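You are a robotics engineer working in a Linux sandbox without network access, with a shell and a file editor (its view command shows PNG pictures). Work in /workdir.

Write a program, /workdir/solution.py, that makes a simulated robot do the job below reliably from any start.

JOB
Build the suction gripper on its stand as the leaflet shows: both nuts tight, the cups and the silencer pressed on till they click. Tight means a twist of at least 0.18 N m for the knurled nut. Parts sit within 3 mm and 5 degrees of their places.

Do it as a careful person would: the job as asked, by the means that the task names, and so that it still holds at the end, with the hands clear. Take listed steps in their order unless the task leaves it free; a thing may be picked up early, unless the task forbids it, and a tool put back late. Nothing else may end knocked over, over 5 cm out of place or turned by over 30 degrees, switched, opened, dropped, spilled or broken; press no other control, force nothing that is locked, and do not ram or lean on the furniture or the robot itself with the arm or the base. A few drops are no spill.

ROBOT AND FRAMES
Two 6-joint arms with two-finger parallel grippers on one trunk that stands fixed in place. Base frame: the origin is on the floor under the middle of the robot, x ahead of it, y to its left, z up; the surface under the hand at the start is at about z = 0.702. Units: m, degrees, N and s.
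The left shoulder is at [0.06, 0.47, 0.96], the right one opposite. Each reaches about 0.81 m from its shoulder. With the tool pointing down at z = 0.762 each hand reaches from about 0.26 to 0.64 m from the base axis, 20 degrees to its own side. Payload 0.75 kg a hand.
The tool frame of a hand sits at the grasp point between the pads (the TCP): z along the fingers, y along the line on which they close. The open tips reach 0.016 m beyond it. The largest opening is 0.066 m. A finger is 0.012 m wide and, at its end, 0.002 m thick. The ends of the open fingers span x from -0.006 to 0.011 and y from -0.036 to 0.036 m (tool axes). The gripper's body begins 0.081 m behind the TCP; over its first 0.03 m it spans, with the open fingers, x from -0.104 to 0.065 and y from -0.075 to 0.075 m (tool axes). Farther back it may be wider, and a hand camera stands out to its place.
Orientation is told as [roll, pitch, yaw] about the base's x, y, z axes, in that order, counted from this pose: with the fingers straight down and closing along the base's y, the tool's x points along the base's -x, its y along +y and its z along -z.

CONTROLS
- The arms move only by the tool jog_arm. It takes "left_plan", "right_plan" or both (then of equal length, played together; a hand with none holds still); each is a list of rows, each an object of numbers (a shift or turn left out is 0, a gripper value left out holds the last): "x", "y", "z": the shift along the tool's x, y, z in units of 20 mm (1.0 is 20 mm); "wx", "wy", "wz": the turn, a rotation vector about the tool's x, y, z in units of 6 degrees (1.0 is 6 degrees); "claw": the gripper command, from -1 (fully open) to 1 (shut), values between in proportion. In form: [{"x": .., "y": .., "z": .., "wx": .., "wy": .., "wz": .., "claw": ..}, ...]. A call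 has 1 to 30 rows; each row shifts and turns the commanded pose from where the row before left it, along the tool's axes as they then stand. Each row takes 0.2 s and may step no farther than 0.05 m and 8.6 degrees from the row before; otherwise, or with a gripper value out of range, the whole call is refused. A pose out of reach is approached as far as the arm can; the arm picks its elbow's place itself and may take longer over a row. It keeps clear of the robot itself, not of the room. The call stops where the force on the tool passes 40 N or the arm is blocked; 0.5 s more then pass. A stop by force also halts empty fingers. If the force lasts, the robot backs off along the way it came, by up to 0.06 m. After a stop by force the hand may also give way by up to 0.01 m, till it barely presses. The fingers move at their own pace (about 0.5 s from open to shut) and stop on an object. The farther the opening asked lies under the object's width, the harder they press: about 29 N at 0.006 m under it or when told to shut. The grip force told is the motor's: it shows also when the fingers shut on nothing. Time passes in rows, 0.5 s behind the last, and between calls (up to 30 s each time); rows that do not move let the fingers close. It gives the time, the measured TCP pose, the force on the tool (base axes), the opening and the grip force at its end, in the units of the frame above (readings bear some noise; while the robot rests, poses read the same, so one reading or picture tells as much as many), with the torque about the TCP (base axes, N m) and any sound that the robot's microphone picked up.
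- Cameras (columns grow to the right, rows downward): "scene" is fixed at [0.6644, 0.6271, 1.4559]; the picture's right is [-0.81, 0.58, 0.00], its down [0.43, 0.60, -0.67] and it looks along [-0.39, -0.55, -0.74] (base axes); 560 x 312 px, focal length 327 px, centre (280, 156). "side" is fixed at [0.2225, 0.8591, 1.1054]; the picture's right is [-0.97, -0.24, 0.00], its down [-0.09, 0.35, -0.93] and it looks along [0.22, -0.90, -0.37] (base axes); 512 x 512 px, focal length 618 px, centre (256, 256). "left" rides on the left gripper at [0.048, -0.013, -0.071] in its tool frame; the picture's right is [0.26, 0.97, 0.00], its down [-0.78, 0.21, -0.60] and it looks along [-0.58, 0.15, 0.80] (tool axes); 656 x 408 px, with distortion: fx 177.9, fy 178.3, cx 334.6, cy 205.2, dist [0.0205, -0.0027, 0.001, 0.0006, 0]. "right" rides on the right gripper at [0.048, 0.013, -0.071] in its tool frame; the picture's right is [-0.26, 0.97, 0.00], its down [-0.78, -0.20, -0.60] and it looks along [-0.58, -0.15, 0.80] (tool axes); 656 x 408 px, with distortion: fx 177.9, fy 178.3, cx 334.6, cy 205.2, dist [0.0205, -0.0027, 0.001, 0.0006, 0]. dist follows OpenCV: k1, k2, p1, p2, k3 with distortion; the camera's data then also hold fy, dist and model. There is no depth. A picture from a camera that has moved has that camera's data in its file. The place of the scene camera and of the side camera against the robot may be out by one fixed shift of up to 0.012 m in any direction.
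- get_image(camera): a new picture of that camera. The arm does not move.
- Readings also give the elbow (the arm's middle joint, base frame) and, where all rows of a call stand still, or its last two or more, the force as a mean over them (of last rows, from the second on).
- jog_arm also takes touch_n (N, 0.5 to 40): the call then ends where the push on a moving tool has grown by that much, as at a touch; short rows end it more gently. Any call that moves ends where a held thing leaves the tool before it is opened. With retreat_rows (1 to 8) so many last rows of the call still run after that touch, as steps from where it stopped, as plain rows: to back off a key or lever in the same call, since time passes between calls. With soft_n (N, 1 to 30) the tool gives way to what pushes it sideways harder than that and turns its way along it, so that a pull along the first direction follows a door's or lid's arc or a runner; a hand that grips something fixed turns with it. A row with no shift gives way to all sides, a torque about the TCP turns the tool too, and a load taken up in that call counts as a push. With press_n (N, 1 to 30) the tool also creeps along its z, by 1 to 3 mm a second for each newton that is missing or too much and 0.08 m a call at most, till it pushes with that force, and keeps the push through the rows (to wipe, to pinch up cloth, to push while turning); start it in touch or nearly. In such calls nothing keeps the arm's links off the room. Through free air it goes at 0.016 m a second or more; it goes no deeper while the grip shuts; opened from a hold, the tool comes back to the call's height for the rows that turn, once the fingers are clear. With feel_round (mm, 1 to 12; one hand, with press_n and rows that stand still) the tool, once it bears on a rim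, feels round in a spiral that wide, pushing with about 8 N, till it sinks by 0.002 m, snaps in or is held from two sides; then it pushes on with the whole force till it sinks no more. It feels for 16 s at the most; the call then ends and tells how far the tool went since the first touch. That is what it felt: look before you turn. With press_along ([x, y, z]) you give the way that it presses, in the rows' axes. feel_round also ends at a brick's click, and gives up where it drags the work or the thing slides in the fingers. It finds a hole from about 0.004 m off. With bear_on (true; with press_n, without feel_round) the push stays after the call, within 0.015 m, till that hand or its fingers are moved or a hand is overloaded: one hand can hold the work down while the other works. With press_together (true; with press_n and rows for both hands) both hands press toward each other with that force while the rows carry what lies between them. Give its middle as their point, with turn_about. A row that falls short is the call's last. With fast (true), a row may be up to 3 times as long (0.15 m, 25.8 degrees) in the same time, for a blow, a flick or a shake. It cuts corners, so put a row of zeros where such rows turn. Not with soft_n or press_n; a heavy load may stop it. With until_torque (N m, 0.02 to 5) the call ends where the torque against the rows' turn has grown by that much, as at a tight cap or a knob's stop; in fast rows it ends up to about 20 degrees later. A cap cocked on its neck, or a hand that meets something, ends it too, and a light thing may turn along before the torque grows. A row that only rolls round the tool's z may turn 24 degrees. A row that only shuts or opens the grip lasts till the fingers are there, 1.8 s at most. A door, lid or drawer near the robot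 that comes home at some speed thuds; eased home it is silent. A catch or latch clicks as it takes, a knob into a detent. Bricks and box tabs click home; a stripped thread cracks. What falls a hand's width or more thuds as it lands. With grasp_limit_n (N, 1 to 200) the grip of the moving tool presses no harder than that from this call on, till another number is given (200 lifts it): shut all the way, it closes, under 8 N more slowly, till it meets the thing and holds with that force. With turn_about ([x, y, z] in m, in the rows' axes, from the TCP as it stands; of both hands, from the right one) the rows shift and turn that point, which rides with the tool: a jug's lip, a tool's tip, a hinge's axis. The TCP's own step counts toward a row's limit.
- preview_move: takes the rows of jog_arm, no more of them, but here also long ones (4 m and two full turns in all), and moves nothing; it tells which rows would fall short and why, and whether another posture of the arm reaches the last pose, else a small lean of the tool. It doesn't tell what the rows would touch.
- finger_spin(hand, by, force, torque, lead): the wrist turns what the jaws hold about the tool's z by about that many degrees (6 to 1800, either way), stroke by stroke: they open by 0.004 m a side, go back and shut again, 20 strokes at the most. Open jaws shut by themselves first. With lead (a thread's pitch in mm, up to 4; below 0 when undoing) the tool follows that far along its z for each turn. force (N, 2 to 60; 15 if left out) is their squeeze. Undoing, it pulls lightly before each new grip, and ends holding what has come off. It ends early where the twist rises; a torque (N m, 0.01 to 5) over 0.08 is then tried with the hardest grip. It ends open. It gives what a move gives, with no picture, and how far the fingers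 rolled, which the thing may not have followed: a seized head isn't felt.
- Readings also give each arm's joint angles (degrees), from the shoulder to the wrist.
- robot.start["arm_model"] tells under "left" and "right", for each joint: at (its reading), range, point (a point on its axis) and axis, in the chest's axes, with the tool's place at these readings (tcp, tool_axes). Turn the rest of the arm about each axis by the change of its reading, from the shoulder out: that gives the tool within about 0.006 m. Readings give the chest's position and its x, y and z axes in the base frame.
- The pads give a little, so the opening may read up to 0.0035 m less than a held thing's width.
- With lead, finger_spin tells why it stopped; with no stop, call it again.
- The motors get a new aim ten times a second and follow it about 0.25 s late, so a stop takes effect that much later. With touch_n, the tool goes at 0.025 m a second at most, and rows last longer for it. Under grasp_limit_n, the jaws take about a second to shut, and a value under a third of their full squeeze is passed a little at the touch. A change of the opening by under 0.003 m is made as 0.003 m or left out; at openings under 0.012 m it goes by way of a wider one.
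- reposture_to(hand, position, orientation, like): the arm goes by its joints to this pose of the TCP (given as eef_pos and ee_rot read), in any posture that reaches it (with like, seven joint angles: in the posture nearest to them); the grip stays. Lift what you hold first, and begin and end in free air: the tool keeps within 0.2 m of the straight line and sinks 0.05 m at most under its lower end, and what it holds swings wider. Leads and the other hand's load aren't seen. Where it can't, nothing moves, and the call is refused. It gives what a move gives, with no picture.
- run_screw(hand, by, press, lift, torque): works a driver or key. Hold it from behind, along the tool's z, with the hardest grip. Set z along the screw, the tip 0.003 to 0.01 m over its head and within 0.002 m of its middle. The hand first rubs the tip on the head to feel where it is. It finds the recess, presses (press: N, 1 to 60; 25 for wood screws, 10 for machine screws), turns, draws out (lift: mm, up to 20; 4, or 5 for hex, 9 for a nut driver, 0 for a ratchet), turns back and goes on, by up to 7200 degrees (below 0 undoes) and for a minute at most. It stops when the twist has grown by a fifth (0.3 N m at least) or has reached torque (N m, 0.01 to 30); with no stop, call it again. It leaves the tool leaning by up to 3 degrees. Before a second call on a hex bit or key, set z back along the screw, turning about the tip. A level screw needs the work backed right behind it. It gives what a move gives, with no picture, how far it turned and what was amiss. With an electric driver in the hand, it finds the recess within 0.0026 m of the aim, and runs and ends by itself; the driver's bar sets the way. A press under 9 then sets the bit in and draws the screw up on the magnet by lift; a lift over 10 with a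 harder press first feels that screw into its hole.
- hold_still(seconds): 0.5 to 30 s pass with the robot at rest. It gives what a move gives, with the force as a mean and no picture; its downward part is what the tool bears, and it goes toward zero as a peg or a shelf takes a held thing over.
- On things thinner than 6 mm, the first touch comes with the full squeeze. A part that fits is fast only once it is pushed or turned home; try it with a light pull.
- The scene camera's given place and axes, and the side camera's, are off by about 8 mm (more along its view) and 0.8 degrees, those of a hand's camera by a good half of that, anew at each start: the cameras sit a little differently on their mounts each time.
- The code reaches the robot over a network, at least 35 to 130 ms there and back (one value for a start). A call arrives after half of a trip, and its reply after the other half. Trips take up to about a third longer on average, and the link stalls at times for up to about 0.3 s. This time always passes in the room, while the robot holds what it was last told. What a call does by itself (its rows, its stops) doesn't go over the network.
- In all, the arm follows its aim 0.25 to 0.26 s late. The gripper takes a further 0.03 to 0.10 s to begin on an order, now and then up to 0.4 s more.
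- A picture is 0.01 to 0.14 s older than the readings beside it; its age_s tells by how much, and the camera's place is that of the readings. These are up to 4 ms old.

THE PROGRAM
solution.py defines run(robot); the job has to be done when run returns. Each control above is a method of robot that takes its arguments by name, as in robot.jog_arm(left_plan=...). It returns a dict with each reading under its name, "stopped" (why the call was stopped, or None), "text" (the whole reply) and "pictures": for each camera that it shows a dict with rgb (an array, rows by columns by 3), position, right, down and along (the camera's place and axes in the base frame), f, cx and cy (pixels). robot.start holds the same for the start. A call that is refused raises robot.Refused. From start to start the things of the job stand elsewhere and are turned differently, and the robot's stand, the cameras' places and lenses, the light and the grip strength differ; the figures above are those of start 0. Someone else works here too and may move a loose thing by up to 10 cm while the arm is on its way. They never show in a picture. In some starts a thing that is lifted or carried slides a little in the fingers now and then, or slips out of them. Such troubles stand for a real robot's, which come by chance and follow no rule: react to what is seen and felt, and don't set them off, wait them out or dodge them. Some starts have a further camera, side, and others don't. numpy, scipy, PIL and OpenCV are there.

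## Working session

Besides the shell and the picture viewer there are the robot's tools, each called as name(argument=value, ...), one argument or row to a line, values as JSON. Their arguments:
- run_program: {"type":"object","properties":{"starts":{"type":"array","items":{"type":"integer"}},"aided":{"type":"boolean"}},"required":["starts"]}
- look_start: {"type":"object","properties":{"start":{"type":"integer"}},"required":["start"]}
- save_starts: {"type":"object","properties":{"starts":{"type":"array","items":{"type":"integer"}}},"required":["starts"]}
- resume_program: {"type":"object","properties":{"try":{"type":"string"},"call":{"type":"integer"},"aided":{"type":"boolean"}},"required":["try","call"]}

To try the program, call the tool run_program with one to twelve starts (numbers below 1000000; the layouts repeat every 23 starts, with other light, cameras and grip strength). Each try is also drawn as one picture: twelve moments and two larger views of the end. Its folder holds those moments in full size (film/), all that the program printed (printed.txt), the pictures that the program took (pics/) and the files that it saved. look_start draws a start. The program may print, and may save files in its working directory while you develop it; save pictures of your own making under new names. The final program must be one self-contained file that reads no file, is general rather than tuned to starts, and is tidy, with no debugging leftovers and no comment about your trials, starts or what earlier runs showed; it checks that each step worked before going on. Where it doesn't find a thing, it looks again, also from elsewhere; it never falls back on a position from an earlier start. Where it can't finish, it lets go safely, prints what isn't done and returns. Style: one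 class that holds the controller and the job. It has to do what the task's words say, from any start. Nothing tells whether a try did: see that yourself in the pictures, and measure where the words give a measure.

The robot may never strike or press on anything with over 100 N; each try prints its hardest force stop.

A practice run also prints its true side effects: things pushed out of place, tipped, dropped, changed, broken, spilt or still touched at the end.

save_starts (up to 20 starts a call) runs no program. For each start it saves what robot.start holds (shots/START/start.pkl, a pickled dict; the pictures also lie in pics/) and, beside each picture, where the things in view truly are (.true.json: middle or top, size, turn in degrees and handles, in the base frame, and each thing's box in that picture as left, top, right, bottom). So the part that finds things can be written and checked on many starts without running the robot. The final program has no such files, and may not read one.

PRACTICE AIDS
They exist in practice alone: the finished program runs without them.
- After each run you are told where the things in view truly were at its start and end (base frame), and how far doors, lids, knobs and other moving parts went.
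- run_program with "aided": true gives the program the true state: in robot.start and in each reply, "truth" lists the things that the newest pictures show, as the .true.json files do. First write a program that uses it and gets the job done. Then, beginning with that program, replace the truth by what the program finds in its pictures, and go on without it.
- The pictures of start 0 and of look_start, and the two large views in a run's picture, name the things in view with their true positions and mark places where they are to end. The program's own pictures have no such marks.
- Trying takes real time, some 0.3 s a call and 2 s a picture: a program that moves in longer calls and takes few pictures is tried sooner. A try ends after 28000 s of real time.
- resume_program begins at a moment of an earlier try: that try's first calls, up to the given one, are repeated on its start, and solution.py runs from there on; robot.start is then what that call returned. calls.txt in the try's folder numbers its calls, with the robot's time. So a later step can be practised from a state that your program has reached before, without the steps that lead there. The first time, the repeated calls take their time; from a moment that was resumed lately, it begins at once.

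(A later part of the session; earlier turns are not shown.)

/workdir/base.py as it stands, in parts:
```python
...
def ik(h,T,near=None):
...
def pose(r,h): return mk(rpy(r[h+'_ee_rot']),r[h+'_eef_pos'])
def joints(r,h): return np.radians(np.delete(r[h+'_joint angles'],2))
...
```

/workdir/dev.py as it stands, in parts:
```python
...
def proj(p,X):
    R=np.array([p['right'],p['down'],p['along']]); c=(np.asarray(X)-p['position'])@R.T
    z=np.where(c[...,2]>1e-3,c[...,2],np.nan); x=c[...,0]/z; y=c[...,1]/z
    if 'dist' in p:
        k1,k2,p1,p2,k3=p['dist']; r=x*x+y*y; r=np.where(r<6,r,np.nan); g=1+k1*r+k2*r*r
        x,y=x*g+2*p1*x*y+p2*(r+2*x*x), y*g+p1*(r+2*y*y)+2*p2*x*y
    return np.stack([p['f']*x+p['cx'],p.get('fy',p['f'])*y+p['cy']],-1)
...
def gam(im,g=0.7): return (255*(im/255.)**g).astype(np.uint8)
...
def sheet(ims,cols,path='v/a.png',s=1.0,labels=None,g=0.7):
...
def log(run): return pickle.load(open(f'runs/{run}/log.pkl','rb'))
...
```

```bash
cd /workdir; python3 - <<'E'
from dev import *
from base import *
np.set_printoptions(suppress=True,linewidth=200,precision=2)
L=[l for l in log('005_start0') if l['kind']=='pic']
sheet([L[i]['pic']['rgb'][:260,130:530] for i in (0,2,4,6)],2,s=2.2,g=0.5)
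for run in ('005_start0','005_start8'):
  for k in range(6):
    o=[]
    for l in log(run):
        if l.get('k')==k:
            qc=ik('right',l['cmd']); q=ik('right',pose(l['r'],'right')); o.append(np.degrees(q-qc)[k])
    print(k,np.array(o))
E
```

```text
0 [-0.17  0.16  0.15 -0.08  0.2   0.21  0.35  0.34  0.04 -0.26 -0.38 -0.37 -0.29 -0.55]
1 [-1.07 -0.58 -0.3  -0.01  0.29  0.55  0.74  0.72  0.47  0.14 -0.26 -0.55 -0.63 -0.58]
2 [-0.54 -0.21  0.11  0.5   0.57  0.54  0.43  0.47  0.17 -0.16 -0.48 -0.7  -0.67 -0.42]
3 [ 0.13  0.51  0.22  0.52  0.41  0.76  0.85  0.94  0.64  0.42  0.56  0.3  -0.    0.37]
4 [-0.51  0.06  0.34 -0.13  0.29  0.43  0.04  0.34  0.04 -0.12 -0.36 -0.03 -0.14 -0.49]
5 [-1.12 -0.81 -0.52 -0.28 -0.04  0.23 -0.75 -0.49 -0.8   0.2  -0.25 -0.55 -0.83 -1.13]
0 [-0.25  0.06  0.25  0.36  0.28  0.32  0.22  0.32 -0.   -0.07 -0.06 -0.25 -0.06 -0.21]
1 [-0.49 -0.19  0.11  0.44  0.72  1.04  1.07  0.9   0.61  0.28 -0.02 -0.32 -0.52 -0.49]
2 [-0.68 -0.34 -0.06  0.27  0.57  0.49  0.33  0.41  0.14 -0.18 -0.24 -0.21 -0.45 -0.39]
3 [ 0.28  0.48 -0.18  0.21  0.13  0.43  0.14  0.43  0.13 -0.11 -0.32 -0.33 -0.53 -0.19]
4 [-0.27  0.28 -0.03  0.3   0.47  0.47  0.34  0.12 -0.32 -0.3   0.23  0.09 -0.26  0.09]
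5 [-0.38  0.12  0.42  0.62  0.92  0.07  0.34  0.72  0.26 -0.05 -0.4  -0.34 -0.39 -0.64]
```

View /workdir/v/a.png

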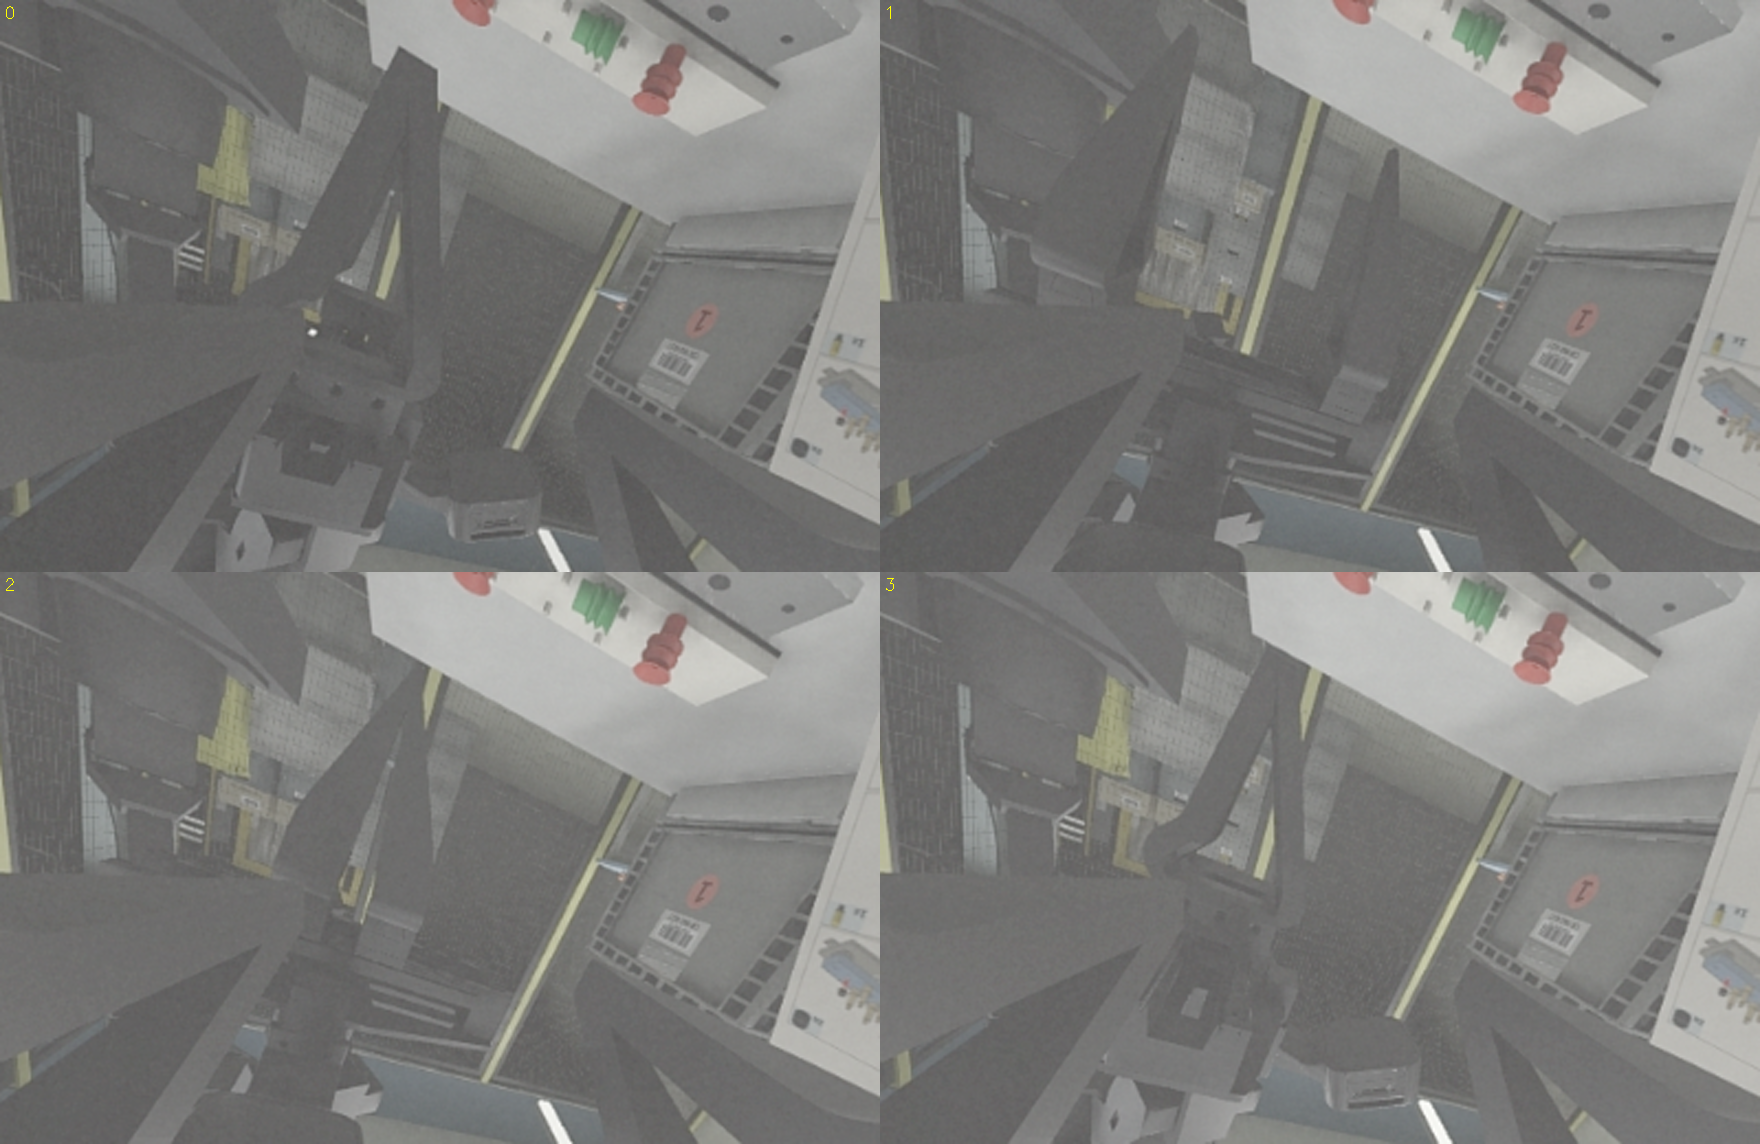

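```bash
cd /workdir; python3 - <<'E'
from dev import *
from base import *
np.set_printoptions(suppress=True,linewidth=200,precision=1)
for run in('005_start8','005_start0'):
  for l in log(run):
    if l['kind']=='move' and l['h']=='left':
        t=l['r']['text'].split('\n')
        print(run,np.degrees(ik('left',l['cmd'],joints(l['r'],'left'))),np.degrees(joints(l['r'],'left')),[x for x in t if not x.startswith(('left_','right_','chest','time'))])
        if l['r']['time_s']>30: break
L=[l for l in log('005_start0') if l['kind']=='pic']
out=[]
for i,ax in ((0,'x'),(2,'y'),(4,'y'),(1,'x'),(3,'y'),(5,'y')):
    l=L[i]; T=pose(l['r'],'right'); p=l['pic']
    a=np.arange(-.11,.08,.0004); z=np.arange(-.17,.04,.0004); Z,A=np.meshgrid(z,a,indexing='ij')
    P=np.stack([A,0*A+(0.033 if i==0 else 0),Z],-1) if ax=='x' else np.stack([0*A,A,Z],-1)
    uv=np.nan_to_num(proj(p,P@T[:3,:3].T+T[:3,3]),nan=-9).astype(np.float32)
    im=cv2.remap(p['rgb'],uv[...,0],uv[...,1],cv2.INTER_CUBIC); im=np.clip((im.astype(float)-25)*3.5,0,255).astype(np.uint8)
    for x in range(-11,8):
        for y in range(-17,4): cv2.circle(im,(int((x+11)*25),int((y+17)*25)),2 if x%5==0 and y%5==0 else 1,(255,0,0) if x%5==0 and y%5==0 else (255,255,0),-1)
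    out.append(im)
sheet(out,3,g=1)
E
```

```text
005_start8 [ 22.6  -2.2 137.3 -91.9 -46.9  54.7] [ 22.7  -2.1 137.2 -91.3 -47.   54. ] ["left joints allow a turn about the tool's z of: [230.0, -120.0]"]
005_start8 [ 42.   25.6 117.5 -59.9 -57.7  31.8] [ 42.   24.5 118.3 -60.3 -56.8  32.3] ["left joints allow a turn about the tool's z of: [200.0, -140.0]"]
005_start8 [  20.8  -16.7  134.8 -151.4  -41.4  122.5] [  20.8  -16.5  134.8 -149.9  -41.4  120.9] ["left joints allow a turn about the tool's z of: [290.0, -50.0]"]
005_start8 [-12.3  17.2 112.4  -4.4  70.  -10. ] [  8.1  -4.3 127.1 -95.4  -0.5  72.5] ["left hand out of reach, approached as far as the arm can: row 10 (row 10: the arm can't take that pose from this posture; short by 0.026 m and 6.0 degrees)", "left joints allow a turn about the tool's z of: [320.0, -360.0]"]
005_start8 [-12.3  17.2 112.4  -4.4  70.  -10. ] [  8.   -4.3 127.1 -95.4  -0.5  72.5] ["left joints allow a turn about the tool's z of: [320.0, -360.0]"]
005_start8 [-12.3  17.2 112.4  -4.4  70.  -10. ] [  8.   -4.3 127.  -95.3   0.   72.4] ["left joints allow a turn about the tool's z of: [320.0, -360.0]"]
005_start8 [-12.3  17.2 112.4  -4.4  70.  -10. ] [  8.   -4.2 127.  -95.3  -0.2  72.4] ["left joints allow a turn about the tool's z of: [320.0, -360.0]"]
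005_start0 [ 22.6  -2.2 137.3 -91.9 -46.9  54.7] [ 22.8  -1.9 137.5 -91.3 -46.4  53.7] ["left joints allow a turn about the tool's z of: [230.0, -120.0]"]
005_start0 [ 42.   25.6 117.5 -59.9 -57.7  31.8] [ 42.1  25.3 118.  -60.  -57.   32. ] ["left joints allow a turn about the tool's z of: [200.0, -140.0]"]
005_start0 [  20.8  -16.7  134.8 -151.4  -41.4  122.5] [  21.1  -16.2  135.1 -150.2  -41.   121.3] ["left joints allow a turn about the tool's z of: [290.0, -50.0]"]
005_start0 [-12.3  17.2 112.4  -4.4  70.  -10. ] [-12.   17.1 112.8  -4.   69.8 -10.2] ["left joints allow a turn about the tool's z of: [160.0, -180.0]"]
005_start0 [-12.3  17.2 112.4  -4.4  70.  -10. ] [-12.   17.1 112.7  -3.8  69.9 -10.3] ["left joints allow a turn about the tool's z of: [160.0, -180.0]"]
```

View /workdir/v/a.png

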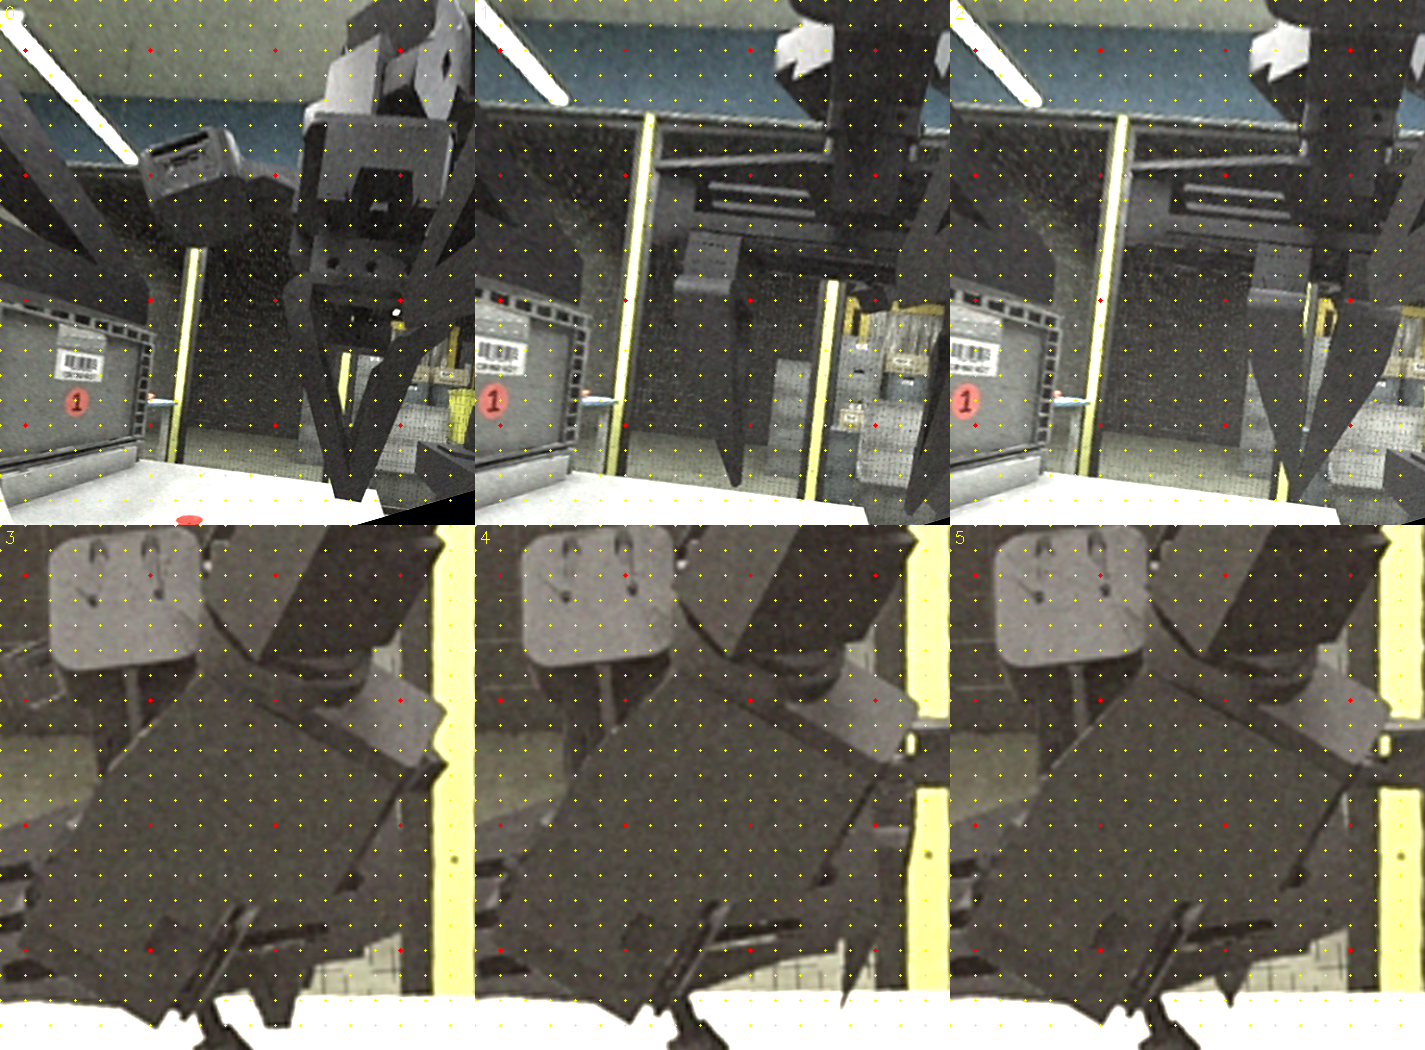

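```bash
cd /workdir; python3 - <<'E'
from dev import *
from base import *
L=[l for l in log('005_start0') if l['kind']=='pic' and l['tag']=='claw']
print([(l['h'],l['r'][l['h']+'_grip_width']) for l in L])
out=[]
for i in (0,2,3,6,8,9):
    l=L[i]; p=l['pic']; T=pose(l['r'],l['h']); w=l['r'][l['h']+'_grip_width']/2
    im=cv2.resize(gam(p['rgb'],0.6)[90:290,200:470],None,fx=2.4,fy=2.4,interpolation=cv2.INTER_CUBIC)
    P=np.array([[x,s*w,z] for s in(-1,1) for x,z in((-.006,.016),(.006,.016),(0,0))])
    for u in proj(p,P@T[:3,:3].T+T[:3,3]): cv2.circle(im,tuple(((u-[200,90]+.5)*2.4).astype(int)),3,(255,0,0),-1)
    out.append(im)
sheet(out,3,g=1)
E
```

```text
[('left', 0.0659), ('left', 0.0499), ('left', 0.033), ('left', 0.017), ('left', 0.0), ('left', 0.0659), ('right', 0.0658), ('right', 0.0498), ('right', 0.0326), ('right', 0.0166), ('right', 0.0), ('right', 0.0659)]
```

View /workdir/v/a.png

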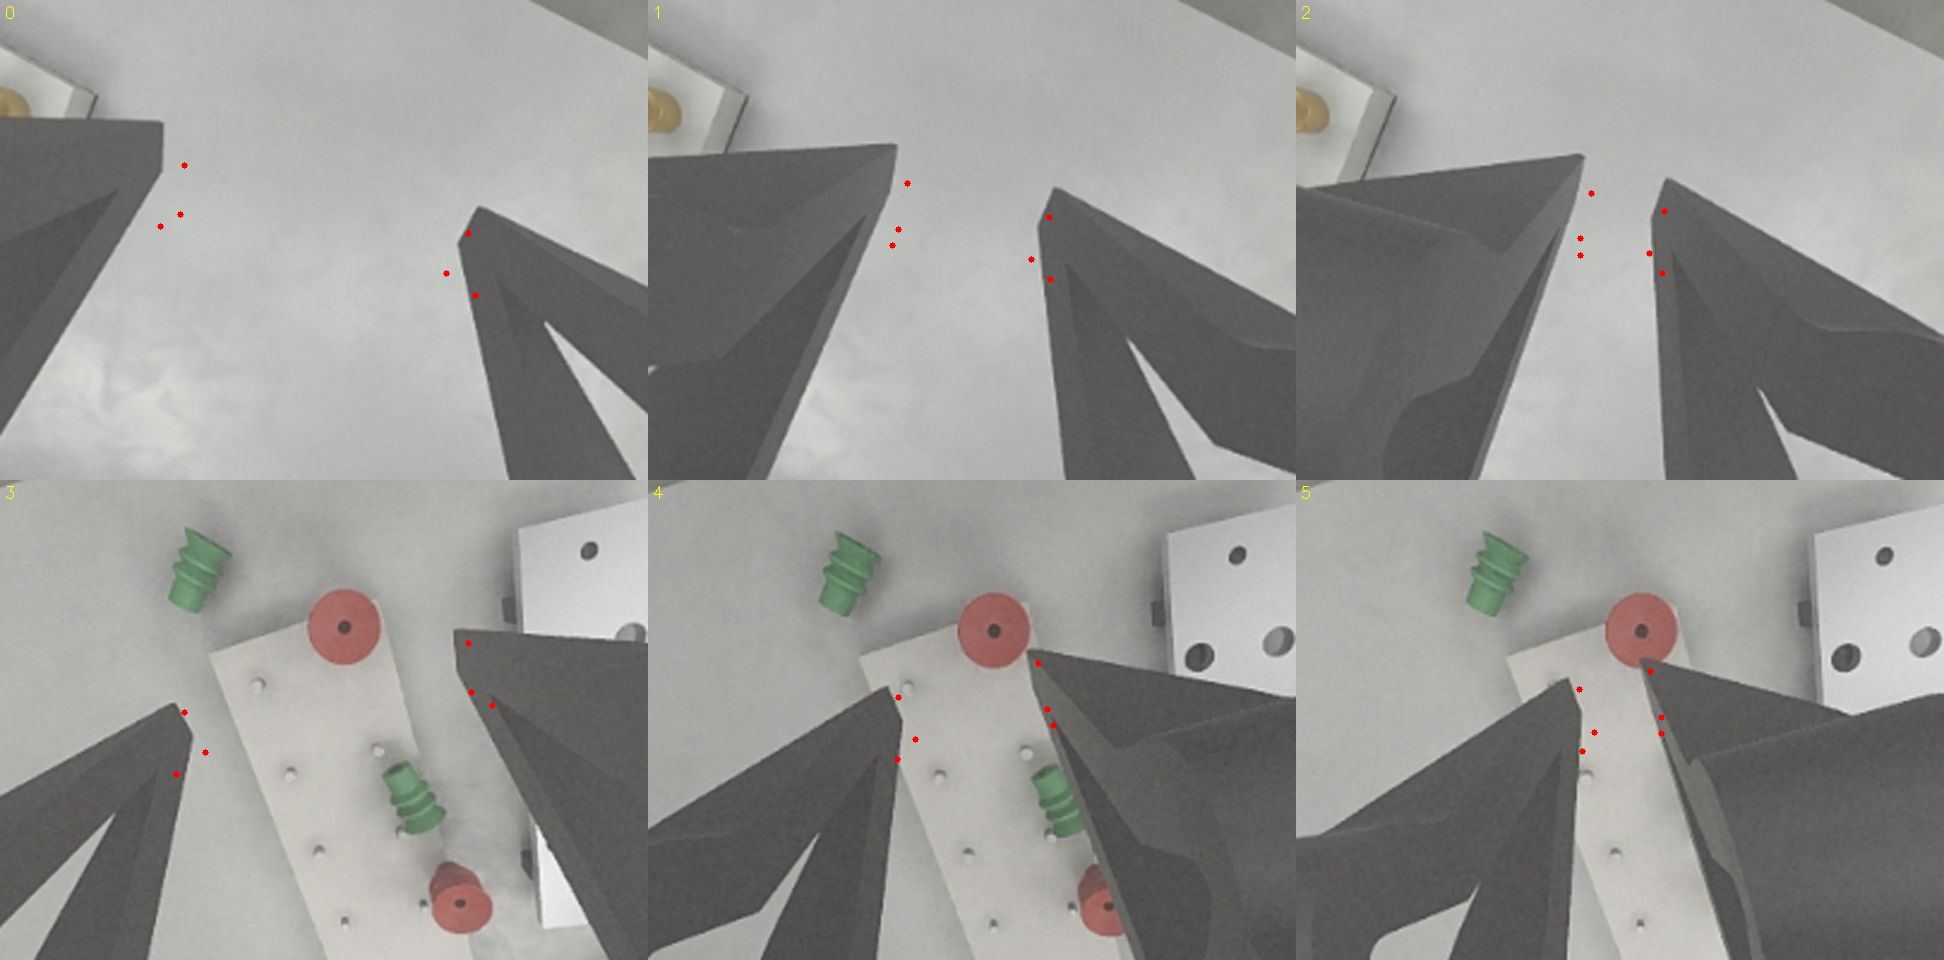

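```bash
cd /workdir
mkdir -p src; cat > src/a_geom.py <<'E'
"""Build the suction gripper on its stand, as the leaflet shows."""
from types import SimpleNamespace as Record

import cv2
import numpy as np

cv2.setNumThreads(1)
MM = 0.001
DEG = np.pi / 180
TABLE = 0.702
UP = np.array([0.0, 0.0, 1.0])


# ---------------------------------------------------------------- rigid motions

def unit(v):
    return v / np.maximum(np.linalg.norm(v, axis=-1, keepdims=True), 1e-12)


def norm(v):
    return np.linalg.norm(v, axis=-1)


def wrap(angle):
    return (angle + np.pi) % (2 * np.pi) - np.pi


def spin(axis, angle):
    """Rotation(s) about coordinate axis 0, 1 or 2."""
    angle = np.asarray(angle, float)
    i, j = (axis + 1) % 3, (axis + 2) % 3
    R = np.zeros(angle.shape + (3, 3))
    R[..., axis, axis] = 1
    R[..., i, i] = R[..., j, j] = np.cos(angle)
    R[..., j, i] = np.sin(angle)
    R[..., i, j] = -R[..., j, i]
    return R


def rotation(vector):
    return cv2.Rodrigues(np.array(vector, float))[0]


def rotvec(R):
    w = np.array([R[2, 1] - R[1, 2], R[0, 2] - R[2, 0], R[1, 0] - R[0, 1]]) / 2
    if np.trace(R) > 2.99:
        return w * (1 + w @ w / 6)
    return cv2.Rodrigues(np.array(R))[0].ravel()


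def frame(R=None, p=(0, 0, 0)):
    R, p = np.eye(3) if R is None else R, np.asarray(p, float)
    T = np.zeros(np.broadcast_shapes(R.shape[:-2], p.shape[:-1]) + (4, 4))
    T[..., :3, :3], T[..., :3, 3], T[..., 3, 3] = R, p, 1
    return T


def inverse(T):
    R = np.swapaxes(T[..., :3, :3], -1, -2)
    return frame(R, -(R @ T[..., :3, 3:])[..., 0])


def apply(T, points):
    return np.asarray(points, float) @ np.swapaxes(T[..., :3, :3], -1, -2) + (
        T[..., None, :3, 3] if T.ndim > 2 else T[:3, 3])


def shifted(T, offset):
    return frame(T[..., :3, :3], T[..., :3, 3] + offset)


def twist(step, centre):
    """The motion that shifts by step[:3] and turns by step[3:] about a point."""
    R = rotation(step[3:])
    return frame(R, centre + step[:3] - R @ centre)


def difference(A, B):
    """The shift and turn, in outer axes, that lead from pose B to pose A."""
    return np.r_[A[:3, 3] - B[:3, 3], rotvec(A[:3, :3] @ B[:3, :3].T)]


def align(a, b):
    """The least rotation that takes direction a to direction b."""
    axis = np.cross(a, b)
    if norm(axis) < 1e-9:
        axis = np.cross(a, [0.6, 0.8, 0.0]) * 1e-9
    return rotation(unit(axis) * np.arctan2(norm(np.cross(a, b)), a @ b))


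def spread(shift, turn):
    """A pose covariance from deviations in mm and degrees."""
    return np.diag(np.r_[np.ones(3) * shift * MM, np.ones(3) * turn * DEG] ** 2)
E
cat > src/b_shapes.py <<'E'


# ---------------------------------------------------------------- shapes (mm)

# How an outline shows: the weights of red, green and blue, whether the inside is higher (1),
# lower (-1) or either (0), and the least step that counts, with white at 1.
PAINTS = {
    'blue': ((-1, 0, 1), 1, 0.035), 'brass': ((1, 0, -1), 1, 0.035), 'green': ((-1, 1, 0), 1, 0.025),
    'red': ((1, -1, 0), 1, 0.035), 'dark': ((0.3, 0.4, 0.3), -1, 0.03), 'hole': ((0.3, 0.4, 0.3), -1, 0.025),
    'metal': ((0.3, 0.4, 0.3), 0, 0.02), 'crease': ((0.3, 0.4, 0.3), 0, 0.015), 'none': ((0, 0, 0), 0, 1.0)}
PAINT = {name: i for i, name in enumerate(PAINTS)}
CHANNEL, POLARITY, CONTRAST = (np.array(column, np.float32) for column in zip(*PAINTS.values()))


def block(corners, paint, creases=False, step=5.0):
    """A six-faced solid; corner 4i + 2j + k is the low (0) or high (1) one along x, y and z."""
    V = np.array(corners, float) * MM
    planes, rims = {}, []
    for bit in (4, 2, 1):
        for high in (0, bit):
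            a, b, c, d = V[[i for i in range(8) if i & bit == high]]
            middle = (a + b + c + d) / 4
            n = unit(np.cross(d - a, c - b))
            n = n * np.sign(n @ (middle - V.mean(0)))
            planes[bit, high] = np.r_[n, n @ middle]
    for bit in (4, 2, 1):
        for i in (i for i in range(8) if not i & bit):
            edge = V[i | bit] - V[i]
            count = max(1, int(norm(edge) / (step * MM)))
            sides = [planes[other, i & other][:3] for other in (4, 2, 1) if other != bit]
            rims += [np.r_[V[i] + edge * (k + 0.5) / count, unit(edge), *sides, PAINT[paint], creases]
                     for k in range(count)]
    return Record(planes=np.array(list(planes.values())), corners=V, rims=rims, paint=PAINT[paint])


def box(x, y, z, paint, creases=False, step=5.0):
    return block([(a, b, c) for a in x for b in y for c in z], paint, creases, step)


def lathe(profile, paint, x=0.0, y=0.0, creases=(), step=1.2):
    """A solid of revolution about z from (height, radius) pairs; creases lists rims that show."""
    P = np.array([(profile[0][0], 0), *profile, (profile[-1][0], 0)], float) * MM
    along = unit(np.diff(P, axis=0))
    centre, rims, flanks = np.array([x, y, 0.0]) * MM, [], []
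    for i in range(1, len(P) - 1):
        (dz0, dr0), (dz1, dr1), (z, r) = along[i - 1], along[i], P[i]
        if dr0 * dz1 - dz0 * dr1 > 0.1:
            count = int(np.clip(2 * np.pi * r / (step * MM), 12, 48))
            for angle in np.arange(count) * 2 * np.pi / count:
                out = np.array([np.cos(angle), np.sin(angle), 0])
                rims.append(np.r_[centre + out * r + UP * z, np.cross(UP, out), out * dz0 - UP * dr0,
                                  out * dz1 - UP * dr1, PAINT[paint], i - 1 in creases])
        if dz1 > 0.1:
            count = int(round(norm(P[i + 1] - P[i]) / (step * MM)))
            flanks += [np.r_[P[i] + (P[i + 1] - P[i]) * (k + 0.5) / count, dz1, dr1, centre[:2], PAINT[paint]]
                       for k in range(count)]
    cones = [np.r_[a[0], b[0], a[1], b[1], centre[:2], PAINT[paint]]
             for a, b in zip(P, P[1:]) if b[0] > a[0]]
    return Record(cones=cones, rims=rims, flanks=flanks)


def hole(x, y, z, diameter, facing=1):
    """A dark opening in a face that looks up (1) or down (-1)."""
    count = int(np.clip(diameter * 1.6, 10, 20))
    turn = np.arange(count) * 2 * np.pi / count
    outs = np.stack([np.cos(turn), np.sin(turn), 0 * turn], 1)
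    return Record(holes=[np.r_[(np.array([x, y, z]) + out * diameter / 2) * MM, np.cross(UP, out), out, UP * facing]
                         for out in outs])


def shape(*pieces):
    """Joins pieces into the arrays that outlines, sight lines and clearances are worked out from."""
    def gather(name, width):
        return np.array([row for piece in pieces for row in getattr(piece, name, [])]).reshape(-1, width)
    blocks = [piece for piece in pieces if hasattr(piece, 'planes')]
    s = Record(rims=gather('rims', 14), flanks=gather('flanks', 7), holes=gather('holes', 12),
               cones=gather('cones', 7), blocks=blocks)
    s.centre = (s.rims[:, :3].min(0) + s.rims[:, :3].max(0)) / 2
    s.radius = norm(s.rims[:, :3] - s.centre).max() + 2 * MM
    return s


def outline(s, eye):
    """The edge samples of a shape that face an eye: places, tangents, outward ways and paints."""
    r = s.rims
    sight = unit(eye - r[:, :3])
    first, second = (sight * r[:, 6:9]).sum(1), (sight * r[:, 9:12]).sum(1)
    edge = ((first > 0) != (second > 0)) & (np.minimum(first, second) < -0.02)
    crease = (np.minimum(first, second) > 0.15) & (r[:, 13] > 0)
    back = np.where((first < second)[:, None], r[:, 6:9], r[:, 9:12])
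    out = np.cross(r[:, 3:6], sight)
    out *= np.sign((out * (back + r[:, 6:9] + r[:, 9:12])).sum(1))[:, None]
    parts = [np.c_[r[:, :6], out, np.where(crease, PAINT['crease'], r[:, 12])][edge | crease]]
    h = s.holes
    parts.append(np.c_[h[:, :9], np.full(len(h), PAINT['hole'])][(unit(eye - h[:, :3]) * h[:, 9:]).sum(1) > 0.25])
    if len(s.flanks):
        z, radius, dz, dr, x, y, paint = s.flanks.T
        cosine = (dz * radius + dr * (eye[2] - z)) / (dz * np.maximum(np.hypot(eye[0] - x, eye[1] - y), 1e-6))
        for side in (1, -1):
            angle = np.arctan2(eye[1] - y, eye[0] - x) + side * np.arccos(np.clip(cosine, -1, 1))
            c, n = np.cos(angle), np.sin(angle)
            parts.append(np.c_[x + radius * c, y + radius * n, z, dr * c, dr * n, dz,
                               dz * c, dz * n, -dr, paint][np.abs(cosine) < 0.97])
    return np.vstack(parts)


def crossings(s, eye, ways, reach):
    """For each solid of a shape: its paint, and whether each sight line meets it within its reach."""
    paints, hits = [], []
    for b in s.blocks:
        slope = ways @ b.planes[:, :3].T
        t = (b.planes[:, 3] - b.planes[:, :3] @ eye) / np.where(np.abs(slope) < 1e-9, 1e-9, slope)
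        enter = np.where(slope < 0, t, 0).max(1)
        paints.append([b.paint])
        hits.append((enter < np.minimum(np.where(slope < 0, 9.0, t).min(1), reach))[:, None])
    if len(s.cones):
        z0, z1, r0, r1, x, y, paint = s.cones.T
        dx, dy, dz = ways.T[:, :, None]
        dz = np.where(np.abs(dz) < 1e-9, 1e-9, dz)
        ta, tb = (z0 - eye[2]) / dz, (z1 - eye[2]) / dz
        near, far = np.maximum(np.minimum(ta, tb), 0), np.minimum(np.maximum(ta, tb), reach[:, None])
        k = (r1 - r0) / (z1 - z0)
        ex, ey, er = eye[0] - x, eye[1] - y, r0 + k * (eye[2] - z0)
        a, b, c = dx * dx + dy * dy - (k * dz) ** 2, ex * dx + ey * dy - er * k * dz, ex * ex + ey * ey - er * er
        middle = np.clip(-b / np.where(np.abs(a) < 1e-12, 1e-12, a), near, far)
        least = np.minimum.reduce([(a * t + 2 * b) * t + c for t in (near, far, middle)])
        paints.append(paint)
        hits.append((near < far) & (least < 0))
    return np.concatenate(paints), np.hstack(hits)
E
cat > src/c_models.py <<'E'


STEM_SEATS = [(x, y) for x in (-50, 0, 50) for y in (17, -17)]
STUDS = (-90, 90)
PORT = 128.5

PROFILES = {
    'stem': [(0, 5), (1, 6), (18, 6), (18, 9), (32, 9), (32, 6), (63, 6), (63, 4), (72, 4), (74, 2.8)],
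    'spacer': [(0, 9), (14, 9)],
    'nut': [(0, 12), (10, 12)],
    'orange': [(0, 7.5), (14, 7.5), (15, 9), (18, 7), (21, 9), (25, 7), (32, 10.5)],
    'green': [(0, 7.5), (13, 7.5), (15, 11), (18, 8), (21, 11), (25, 8), (32, 12)],
    'red': [(0, 7.5), (13, 7.5), (15, 13), (18, 9), (21, 13), (25, 9), (32, 15)],
    'silencer': [(0, 5), (14, 5), (14, 9), (20, 9), (46, 9)],
}


def make_shapes():
    P = PROFILES
    return {
        'stem': shape(lathe(P['stem'], 'brass', step=1.8), hole(0, 0, 74, 3.5)),
        'spacer': shape(lathe(P['spacer'], 'dark'), hole(0, 0, 14, 6.6), hole(0, 0, 0, 6.6, -1)),
        'nut': shape(lathe(P['nut'], 'metal', creases=(0, 1)), hole(0, 0, 10, 6), hole(0, 0, 0, 6, -1)),
        'orange': shape(lathe(P['orange'], 'brass'), hole(0, 0, 0, 8, -1)),
        'green': shape(lathe(P['green'], 'green'), hole(0, 0, 0, 8, -1)),
        'red': shape(lathe(P['red'], 'red'), hole(0, 0, 0, 8, -1)),
        'silencer': shape(lathe(P['silencer'][:4], 'dark'), lathe(P['silencer'][3:], 'brass')),
        'manifold': shape(box((-105, 145), (-28, 28), (0, 24), 'blue', True),
                          *[lathe([(24, 3), (53.5, 3)], 'none', x) for x in STUDS],
                          *[hole(x, y, 24, 12.5) for x, y in STEM_SEATS],
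                          hole(25, 0, 24, 10.5), hole(-25, 0, 24, 8.5), hole(PORT, 0, 24, 10.5)),
        'keeper': shape(box((-105, 105), (-28, 28), (0, 8), 'metal', True),
                        *[hole(x, y, 8, 13) for x, y in STEM_SEATS], *[hole(x, 0, 8, 7) for x in STUDS]),
        'stand': shape(box((-110, 150), (-50, 50), (0, 10), 'dark', True),
                       box((-98, -74), (-25, 25), (10, 30), 'metal', True, 3), box((114, 138), (-25, 25), (10, 30), 'metal', True, 3),
                       lathe([(10, 49), (20, 49), (20, 45), (30, 45)], 'metal', creases=(3,), step=4),
                       lathe([(30, 5), (46, 5)], 'metal', 25, creases=(1,)), lathe([(30, 4), (46, 4)], 'metal', -25, creases=(1,))),
    }


SHAPES = make_shapes()
FINGER = dict(xa=7.5, xb=-3.5, zt=16, t0=2, xc=26, xd=-22, xe=26, xf=-22, t1=22, g=0)


def finger(side, f=FINGER):
    """One finger, in tool axes, with its pad on the plane y = 0."""
    corners = [(f['xd'], f['g'], -50), (f['xb'], 0, f['zt']), (f['xf'], f['t1'], -50), (f['xb'], f['t0'], f['zt']),
               (f['xc'], f['g'], -50), (f['xa'], 0, f['zt']), (f['xe'], f['t1'], -50), (f['xa'], f['t0'], f['zt'])]
    return shape(block(np.array(corners) * [1, side, 1], 'dark', step=1.5),
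                 box((-27, 33), (0, 28 * side), (-85, -50), 'none'))
E
cat > src/d_vision.py <<'E'


# ---------------------------------------------------------------- pictures

def make_view(picture, pose):
    """A white-balanced picture with its lens and its camera's pose."""
    rgb = picture['rgb'].astype(np.float32)
    sample = rgb[::4, ::4].reshape(-1, 3)
    grey = sample[np.ptp(sample, axis=1) < 0.25 * sample.max(1)]
    level = grey.sum(1)
    white = np.median(grey[level >= np.percentile(level, 75)], axis=0)
    lens = np.array([[picture['f'], 0, picture['cx']], [0, picture.get('fy', picture['f']), picture['cy']], [0, 0, 1]])
    return Record(rgb=rgb / (white / white.mean() * max(white.mean(), 110)), lens=lens, T=pose,
                  bend=np.array(picture.get('dist', np.zeros(5)), float), blinds=[])


def camera_pose(picture):
    U, _, V = np.linalg.svd(np.array([picture['right'], picture['down'], picture['along']]).T)
    return frame(U @ V, picture['position'])


def project(view, points):
    """Pixels of points; those behind or far beside the camera land outside the picture."""
    c = (points - view.T[:3, 3]) @ view.T[:3, :3]
    xy = c[..., :2] / np.maximum(c[..., 2:], 1e-4)
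    x, y = np.moveaxis(xy * np.minimum(1, 2.6 / np.maximum(norm(xy), 1e-9))[..., None], -1, 0)
    k1, k2, p1, p2 = view.bend[:4]
    r = x * x + y * y
    gain = 1 + r * (k1 + r * k2)
    u = x * gain + 2 * p1 * x * y + p2 * (r + 2 * x * x)
    v = y * gain + 2 * p2 * x * y + p1 * (r + 2 * y * y)
    return np.stack([view.lens[0, 0] * u + view.lens[0, 2], view.lens[1, 1] * v + view.lens[1, 2]], -1)


def sight_lines(view, pixels):
    flat = cv2.undistortPoints(np.array(pixels, float).reshape(-1, 1, 2), view.lens, view.bend).reshape(-1, 2)
    return unit(np.c_[flat, np.ones(len(flat))] @ view.T[:3, :3].T)


def on_level(view, pixels, height):
    """Where the sight lines of pixels meet a level plane."""
    ways = sight_lines(view, pixels)
    return view.T[:3, 3] + ways * ((height - view.T[2, 3]) / np.minimum(ways[:, 2:], -1e-3))


def in_picture(view, pixels, margin=3):
    height, width = view.rgb.shape[:2]
    return ((pixels > margin) & (pixels < (width - 1 - margin, height - 1 - margin))).all(-1)


def sample(image, pixels):
    pixels = pixels.astype(np.float32)
    return cv2.remap(image, pixels[..., 0], pixels[..., 1], cv2.INTER_CUBIC, borderMode=cv2.BORDER_REPLICATE)


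def hidden(view, points, bodies, paints=None):
    """Which points lie behind a body, or in line with a solid of their own paint."""
    eye = view.T[:3, 3]
    ways, reach = unit(points - eye), norm(points - eye)
    result = np.zeros(len(points), bool)
    for s, T in bodies:
        centre = apply(T, s.centre) - eye
        near = np.flatnonzero(~result & (centre @ centre - (ways @ centre) ** 2 < s.radius ** 2))
        if len(near):
            local = (eye - T[:3, 3]) @ T[:3, :3], ways[near] @ T[:3, :3]
            result[near] = crossings(s, *local, reach[near] - 1.5 * MM)[1].any(1)
            if paints is not None:
                solid, hits = crossings(s, *local, reach[near] + 1)
                result[near] |= (hits & (solid == paints[near, None])).any(1)
    return result


def visible_edges(view, bodies, others):
    """The edge samples of (shape, pose) bodies that a picture should show."""
    eye = view.T[:3, 3]
    rows = []
    for owner, (s, T) in enumerate(bodies):
        e = outline(s, (eye - T[:3, 3]) @ T[:3, :3])
        R = T[:3, :3].T
        rows.append(np.c_[apply(T, e[:, :3]), e[:, 3:6] @ R, e[:, 6:9] @ R, e[:, 9], np.full(len(e), owner)])
    e = np.vstack(rows)
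    e = e[in_picture(view, project(view, e[:, :3])) & (e[:, 9] != PAINT['none'])]
    points, pixels, paints = e[:, :3], project(view, e[:, :3]), e[:, 9].astype(int)
    along = unit(project(view, points + 1e-4 * e[:, 3:6]) - pixels)
    normals = along[:, ::-1] * [1, -1]
    slopes = np.stack([((project(view, points + 1e-5 * axis) - pixels) * normals).sum(1) / 1e-5
                       for axis in np.eye(3)], 1)
    sign = np.sign((slopes * e[:, 6:9]).sum(1))[:, None]
    normals, slopes = normals * sign, slopes * sign
    aside = slopes / np.maximum((slopes ** 2).sum(1), 1.0)[:, None]
    inner = np.isin(paints, (PAINT['hole'], PAINT['crease']))
    foreign = others + [(s, view.T @ T) for s, T in view.blinds]
    drop = (hidden(view, points + np.where(inner, 0, 1.0)[:, None] * aside, bodies, np.where(inner, -1, paints))
            | hidden(view, points + 2.5 * aside, foreign, np.where(paints <= PAINT['red'], paints, -1))
            | hidden(view, points - 2.5 * aside, foreign))
    keep = ~drop & (norm(slopes) > 1)
    return Record(points=points[keep], pixels=pixels[keep], normals=normals[keep], slopes=slopes[keep],
                  paints=paints[keep], owners=e[keep, 10].astype(int))


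def edge_steps(view, edges, span):
    """How sharply the picture steps, as each edge should, at half pixels across it."""
    offsets = np.arange(-2 * span - 2, 2 * span + 3) / 2
    across = edges.pixels[:, None] + offsets[:, None] * edges.normals[:, None]
    along = edges.normals[:, None, ::-1] * [0.8, -0.8]
    colours = sum(sample(view.rgb, across + k * along) for k in (-1, 0, 1)) / 3
    values = np.einsum('nkc,nc->nk', colours, CHANNEL[edges.paints])
    steps = (values[:, :-4] + values[:, 1:-3] - values[:, 3:-1] - values[:, 4:]) / 2
    polarity = POLARITY[edges.paints][:, None]
    return np.where(polarity == 0, np.abs(steps), steps * polarity) / CONTRAST[edges.paints][:, None]


def edge_peaks(steps):
    """The offset of every step's peak, and its strength (zero where there is none)."""
    left, middle, right = steps[:, :-2], steps[:, 1:-1], steps[:, 2:]
    peak = (middle >= left) & (middle > right) & (middle > 1)
    fine = 0.5 * (left - right) / np.minimum(left - 2 * middle + right, -1e-6)
    places = (np.arange(middle.shape[1]) - (middle.shape[1] - 1) / 2 + np.where(peak, fine, 0)) / 2
    return places, np.where(peak, middle, 0)


def coarse_step(view, edges, slopes, cov, rng):
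    """Searches the whole prior for the motion that lays most edge samples on steps."""
    every = max(1, len(slopes) // 200)
    edges = Record(**{name: value[::every] for name, value in vars(edges).items()})
    slopes = slopes[::every]
    root = np.linalg.cholesky(cov)
    gain = slopes @ root
    sigma = np.percentile(norm(gain), 80)
    span = int(np.clip(3 * sigma + 2, 4, 45))
    strength = edge_peaks(edge_steps(view, edges, span))[1]
    marks = (np.minimum(strength, 3) / 3).astype(np.float32)
    rows, middle = np.arange(len(marks))[:, None] * marks.shape[1], (marks.shape[1] - 1) / 2
    trials, width = rng.normal(size=(6, 900)) * 1.2, max(sigma / 3, 0.8)
    trials[:, 0] = 0
    while True:
        bell = np.exp(-0.5 * (np.arange(-int(5 * width), int(5 * width) + 1) / (2 * width)) ** 2)
        near = np.minimum(cv2.filter2D(marks, -1, bell[None], borderType=cv2.BORDER_CONSTANT), 1).ravel()
        at = np.clip(np.rint(2 * gain @ trials + middle), 0, 2 * middle).astype(int)
        score = near[rows + at].mean(0) - 0.002 * (trials ** 2).sum(0)
        best = trials[:, np.argsort(-score)[:25]]
        if width < 0.55:
            return root @ best[:, 0]
        scatter = np.linalg.cholesky(np.linalg.inv(np.eye(6) + gain.T @ gain / (len(gain) * 0.25 * width ** 2)))
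        trials = np.c_[best, np.repeat(best, 16, axis=1) + scatter @ rng.normal(size=(6, 400))]
        width *= 0.7


def fit(view, bodies, others, centre, cov, coarse=True):
    """Moves bodies together, within a prior about a centre, until their edges lie on the picture's.

    Gives the motion, its covariance, the share of edge samples matched, and their number."""
    total, prior, rng = np.zeros(6), np.linalg.inv(cov), np.random.default_rng(0)
    result = Record(motion=np.eye(4), step=total, cov=cov, share=0.0, count=0, info=np.zeros((6, 6)), edges=None)
    for stage in range(4):
        motion = twist(total, centre)
        edges = visible_edges(view, [(s, motion @ T) for s, T in bodies], others)
        if len(edges.points) < 8:
            return result
        slopes = np.c_[edges.slopes, np.cross(edges.points - centre - total[:3], edges.slopes)]
        if stage == 0 and coarse:
            total = coarse_step(view, edges, slopes, cov, rng)
            continue
        places, strength = edge_peaks(edge_steps(view, edges, 5))
        step, rows = np.zeros(6), np.arange(len(slopes))
        for width in (2.5, 1.7, 1.2, 0.9, 0.8) if stage < 2 else (1.2, 0.9, 0.8):
            misses = places - (slopes @ step)[:, None]
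            pick = np.argmax(np.sqrt(strength) * np.exp(-0.5 * (misses / (1.5 * width)) ** 2), axis=1)
            miss, sure = misses[rows, pick], np.minimum(strength[rows, pick], 3) / 3
            weights = sure * np.maximum(1 - (miss / (2 * width)) ** 2, 0) ** 2 / 0.5 ** 2
            info = slopes.T @ (slopes * weights[:, None])
            step = step + np.linalg.solve(info + prior, slopes.T @ (weights * miss) - prior @ (total + step))
        total = np.r_[total[:3] + step[:3], rotvec(rotation(step[3:]) @ rotation(total[3:]))]
        if np.abs(slopes @ step).max() < 0.6:
            break
    edges.found, edges.miss = (sure > 0) & (np.abs(miss) < 1), miss
    return Record(motion=twist(total, centre), step=total, cov=np.linalg.inv(info + prior), info=info,
                  share=edges.found.mean(), count=int(edges.found.sum()), edges=edges)
E
cat > vdev.py <<'E'
import os,sys,time,pickle,glob,json
os.environ.setdefault('OMP_NUM_THREADS','1'); os.environ.setdefault('OPENBLAS_NUM_THREADS','1')
for f in sorted(glob.glob('/workdir/src/[a-e]_*.py')): exec(compile(open(f).read(),f,'exec'))
from dev import sheet,log,gam,truth,loadpic
np.set_printoptions(suppress=True,linewidth=220,precision=2)
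def rpose(r,h):
    a=np.array(r[h+'_ee_rot'])*DEG; return frame(spin(2,a[2])@spin(1,a[1])@spin(0,a[0])@np.diag([-1.,1,-1]),r[h+'_eef_pos'])
def draw(view,bodies,others=[],s=3,crop=True,edges=None,pad=12):
    e=edges or visible_edges(view,bodies,others)
    im=np.clip(view.rgb*190,0,255).astype(np.uint8)
    lo,hi=np.zeros(2,int),np.array(im.shape[1::-1])
    if crop and len(e.pixels): lo=np.maximum(e.pixels.min(0)-pad,0).astype(int); hi=np.minimum(e.pixels.max(0)+pad,hi).astype(int)
    if s>20: s=s/max(hi-lo)
    im=cv2.resize(im[lo[1]:hi[1],lo[0]:hi[0]],None,fx=s,fy=s,interpolation=cv2.INTER_CUBIC)
    for i,u in enumerate(e.pixels):
        ok=e.found[i] if hasattr(e,'found') else True
        cv2.circle(im,tuple(np.rint(((u-lo+.5)*s-.5)*8).astype(int)),8,(0,255,0) if ok else (255,0,255),-1,cv2.LINE_AA,3)
    return im
def blinds(mount,w,f=None):
    return [(finger(s) if f is None else finger(s,f),inverse(mount)@frame(None,(0,s*w/2,0))) for s in(1,-1)]
E
cat > t1.py <<'E'
from vdev import *
out=[]
L=[l for l in log('005_start0') if l['kind']=='pic' and l['tag']=='claw']
for i in (0,2,3,6,8,9):
    l=L[i]; h=l['h']; M=inverse(rpose(l['r'],h))@camera_pose(l['pic']); v=make_view(l['pic'],M); w=l['r'][h+'_grip_width']
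    B=[(finger(s),frame(None,(0,s*w/2,0))) for s in(1,-1)]
    t=time.time(); r=fit(v,B,[],M[:3,3],spread(3,0.5)); print(r.step[:3]*1000,r.step[3:]/DEG,r.share,r.count,time.time()-t)
    out.append(draw(v,None,s=1,crop=False,edges=r.edges))
sheet(out,3,g=1)
E
python3 t1.py
```

```text
[ 4.57 -6.53 -8.71] [-0.86  2.55 -0.22] 0.5 93 0.012682437896728516
[ 4.6  -3.96 -5.08] [-0.78  1.93  0.4 ] 0.5141242937853108 91 0.011430740356445312
[ 4.59 -3.57 -1.93] [-1.04  1.54  0.85] 0.6347826086956522 73 0.010738134384155273
[-1.15 -1.72 -3.41] [ 0.67  2.21 -0.64] 0.5585106382978723 105 0.014089107513427734
[-1.53 -0.01  1.53] [ 1.4   1.6  -0.24] 0.5810055865921788 104 0.009094715118408203
[-0.87  2.6   0.56] [2.36 1.27 0.93] 0.6538461538461539 102 0.012171745300292969
```

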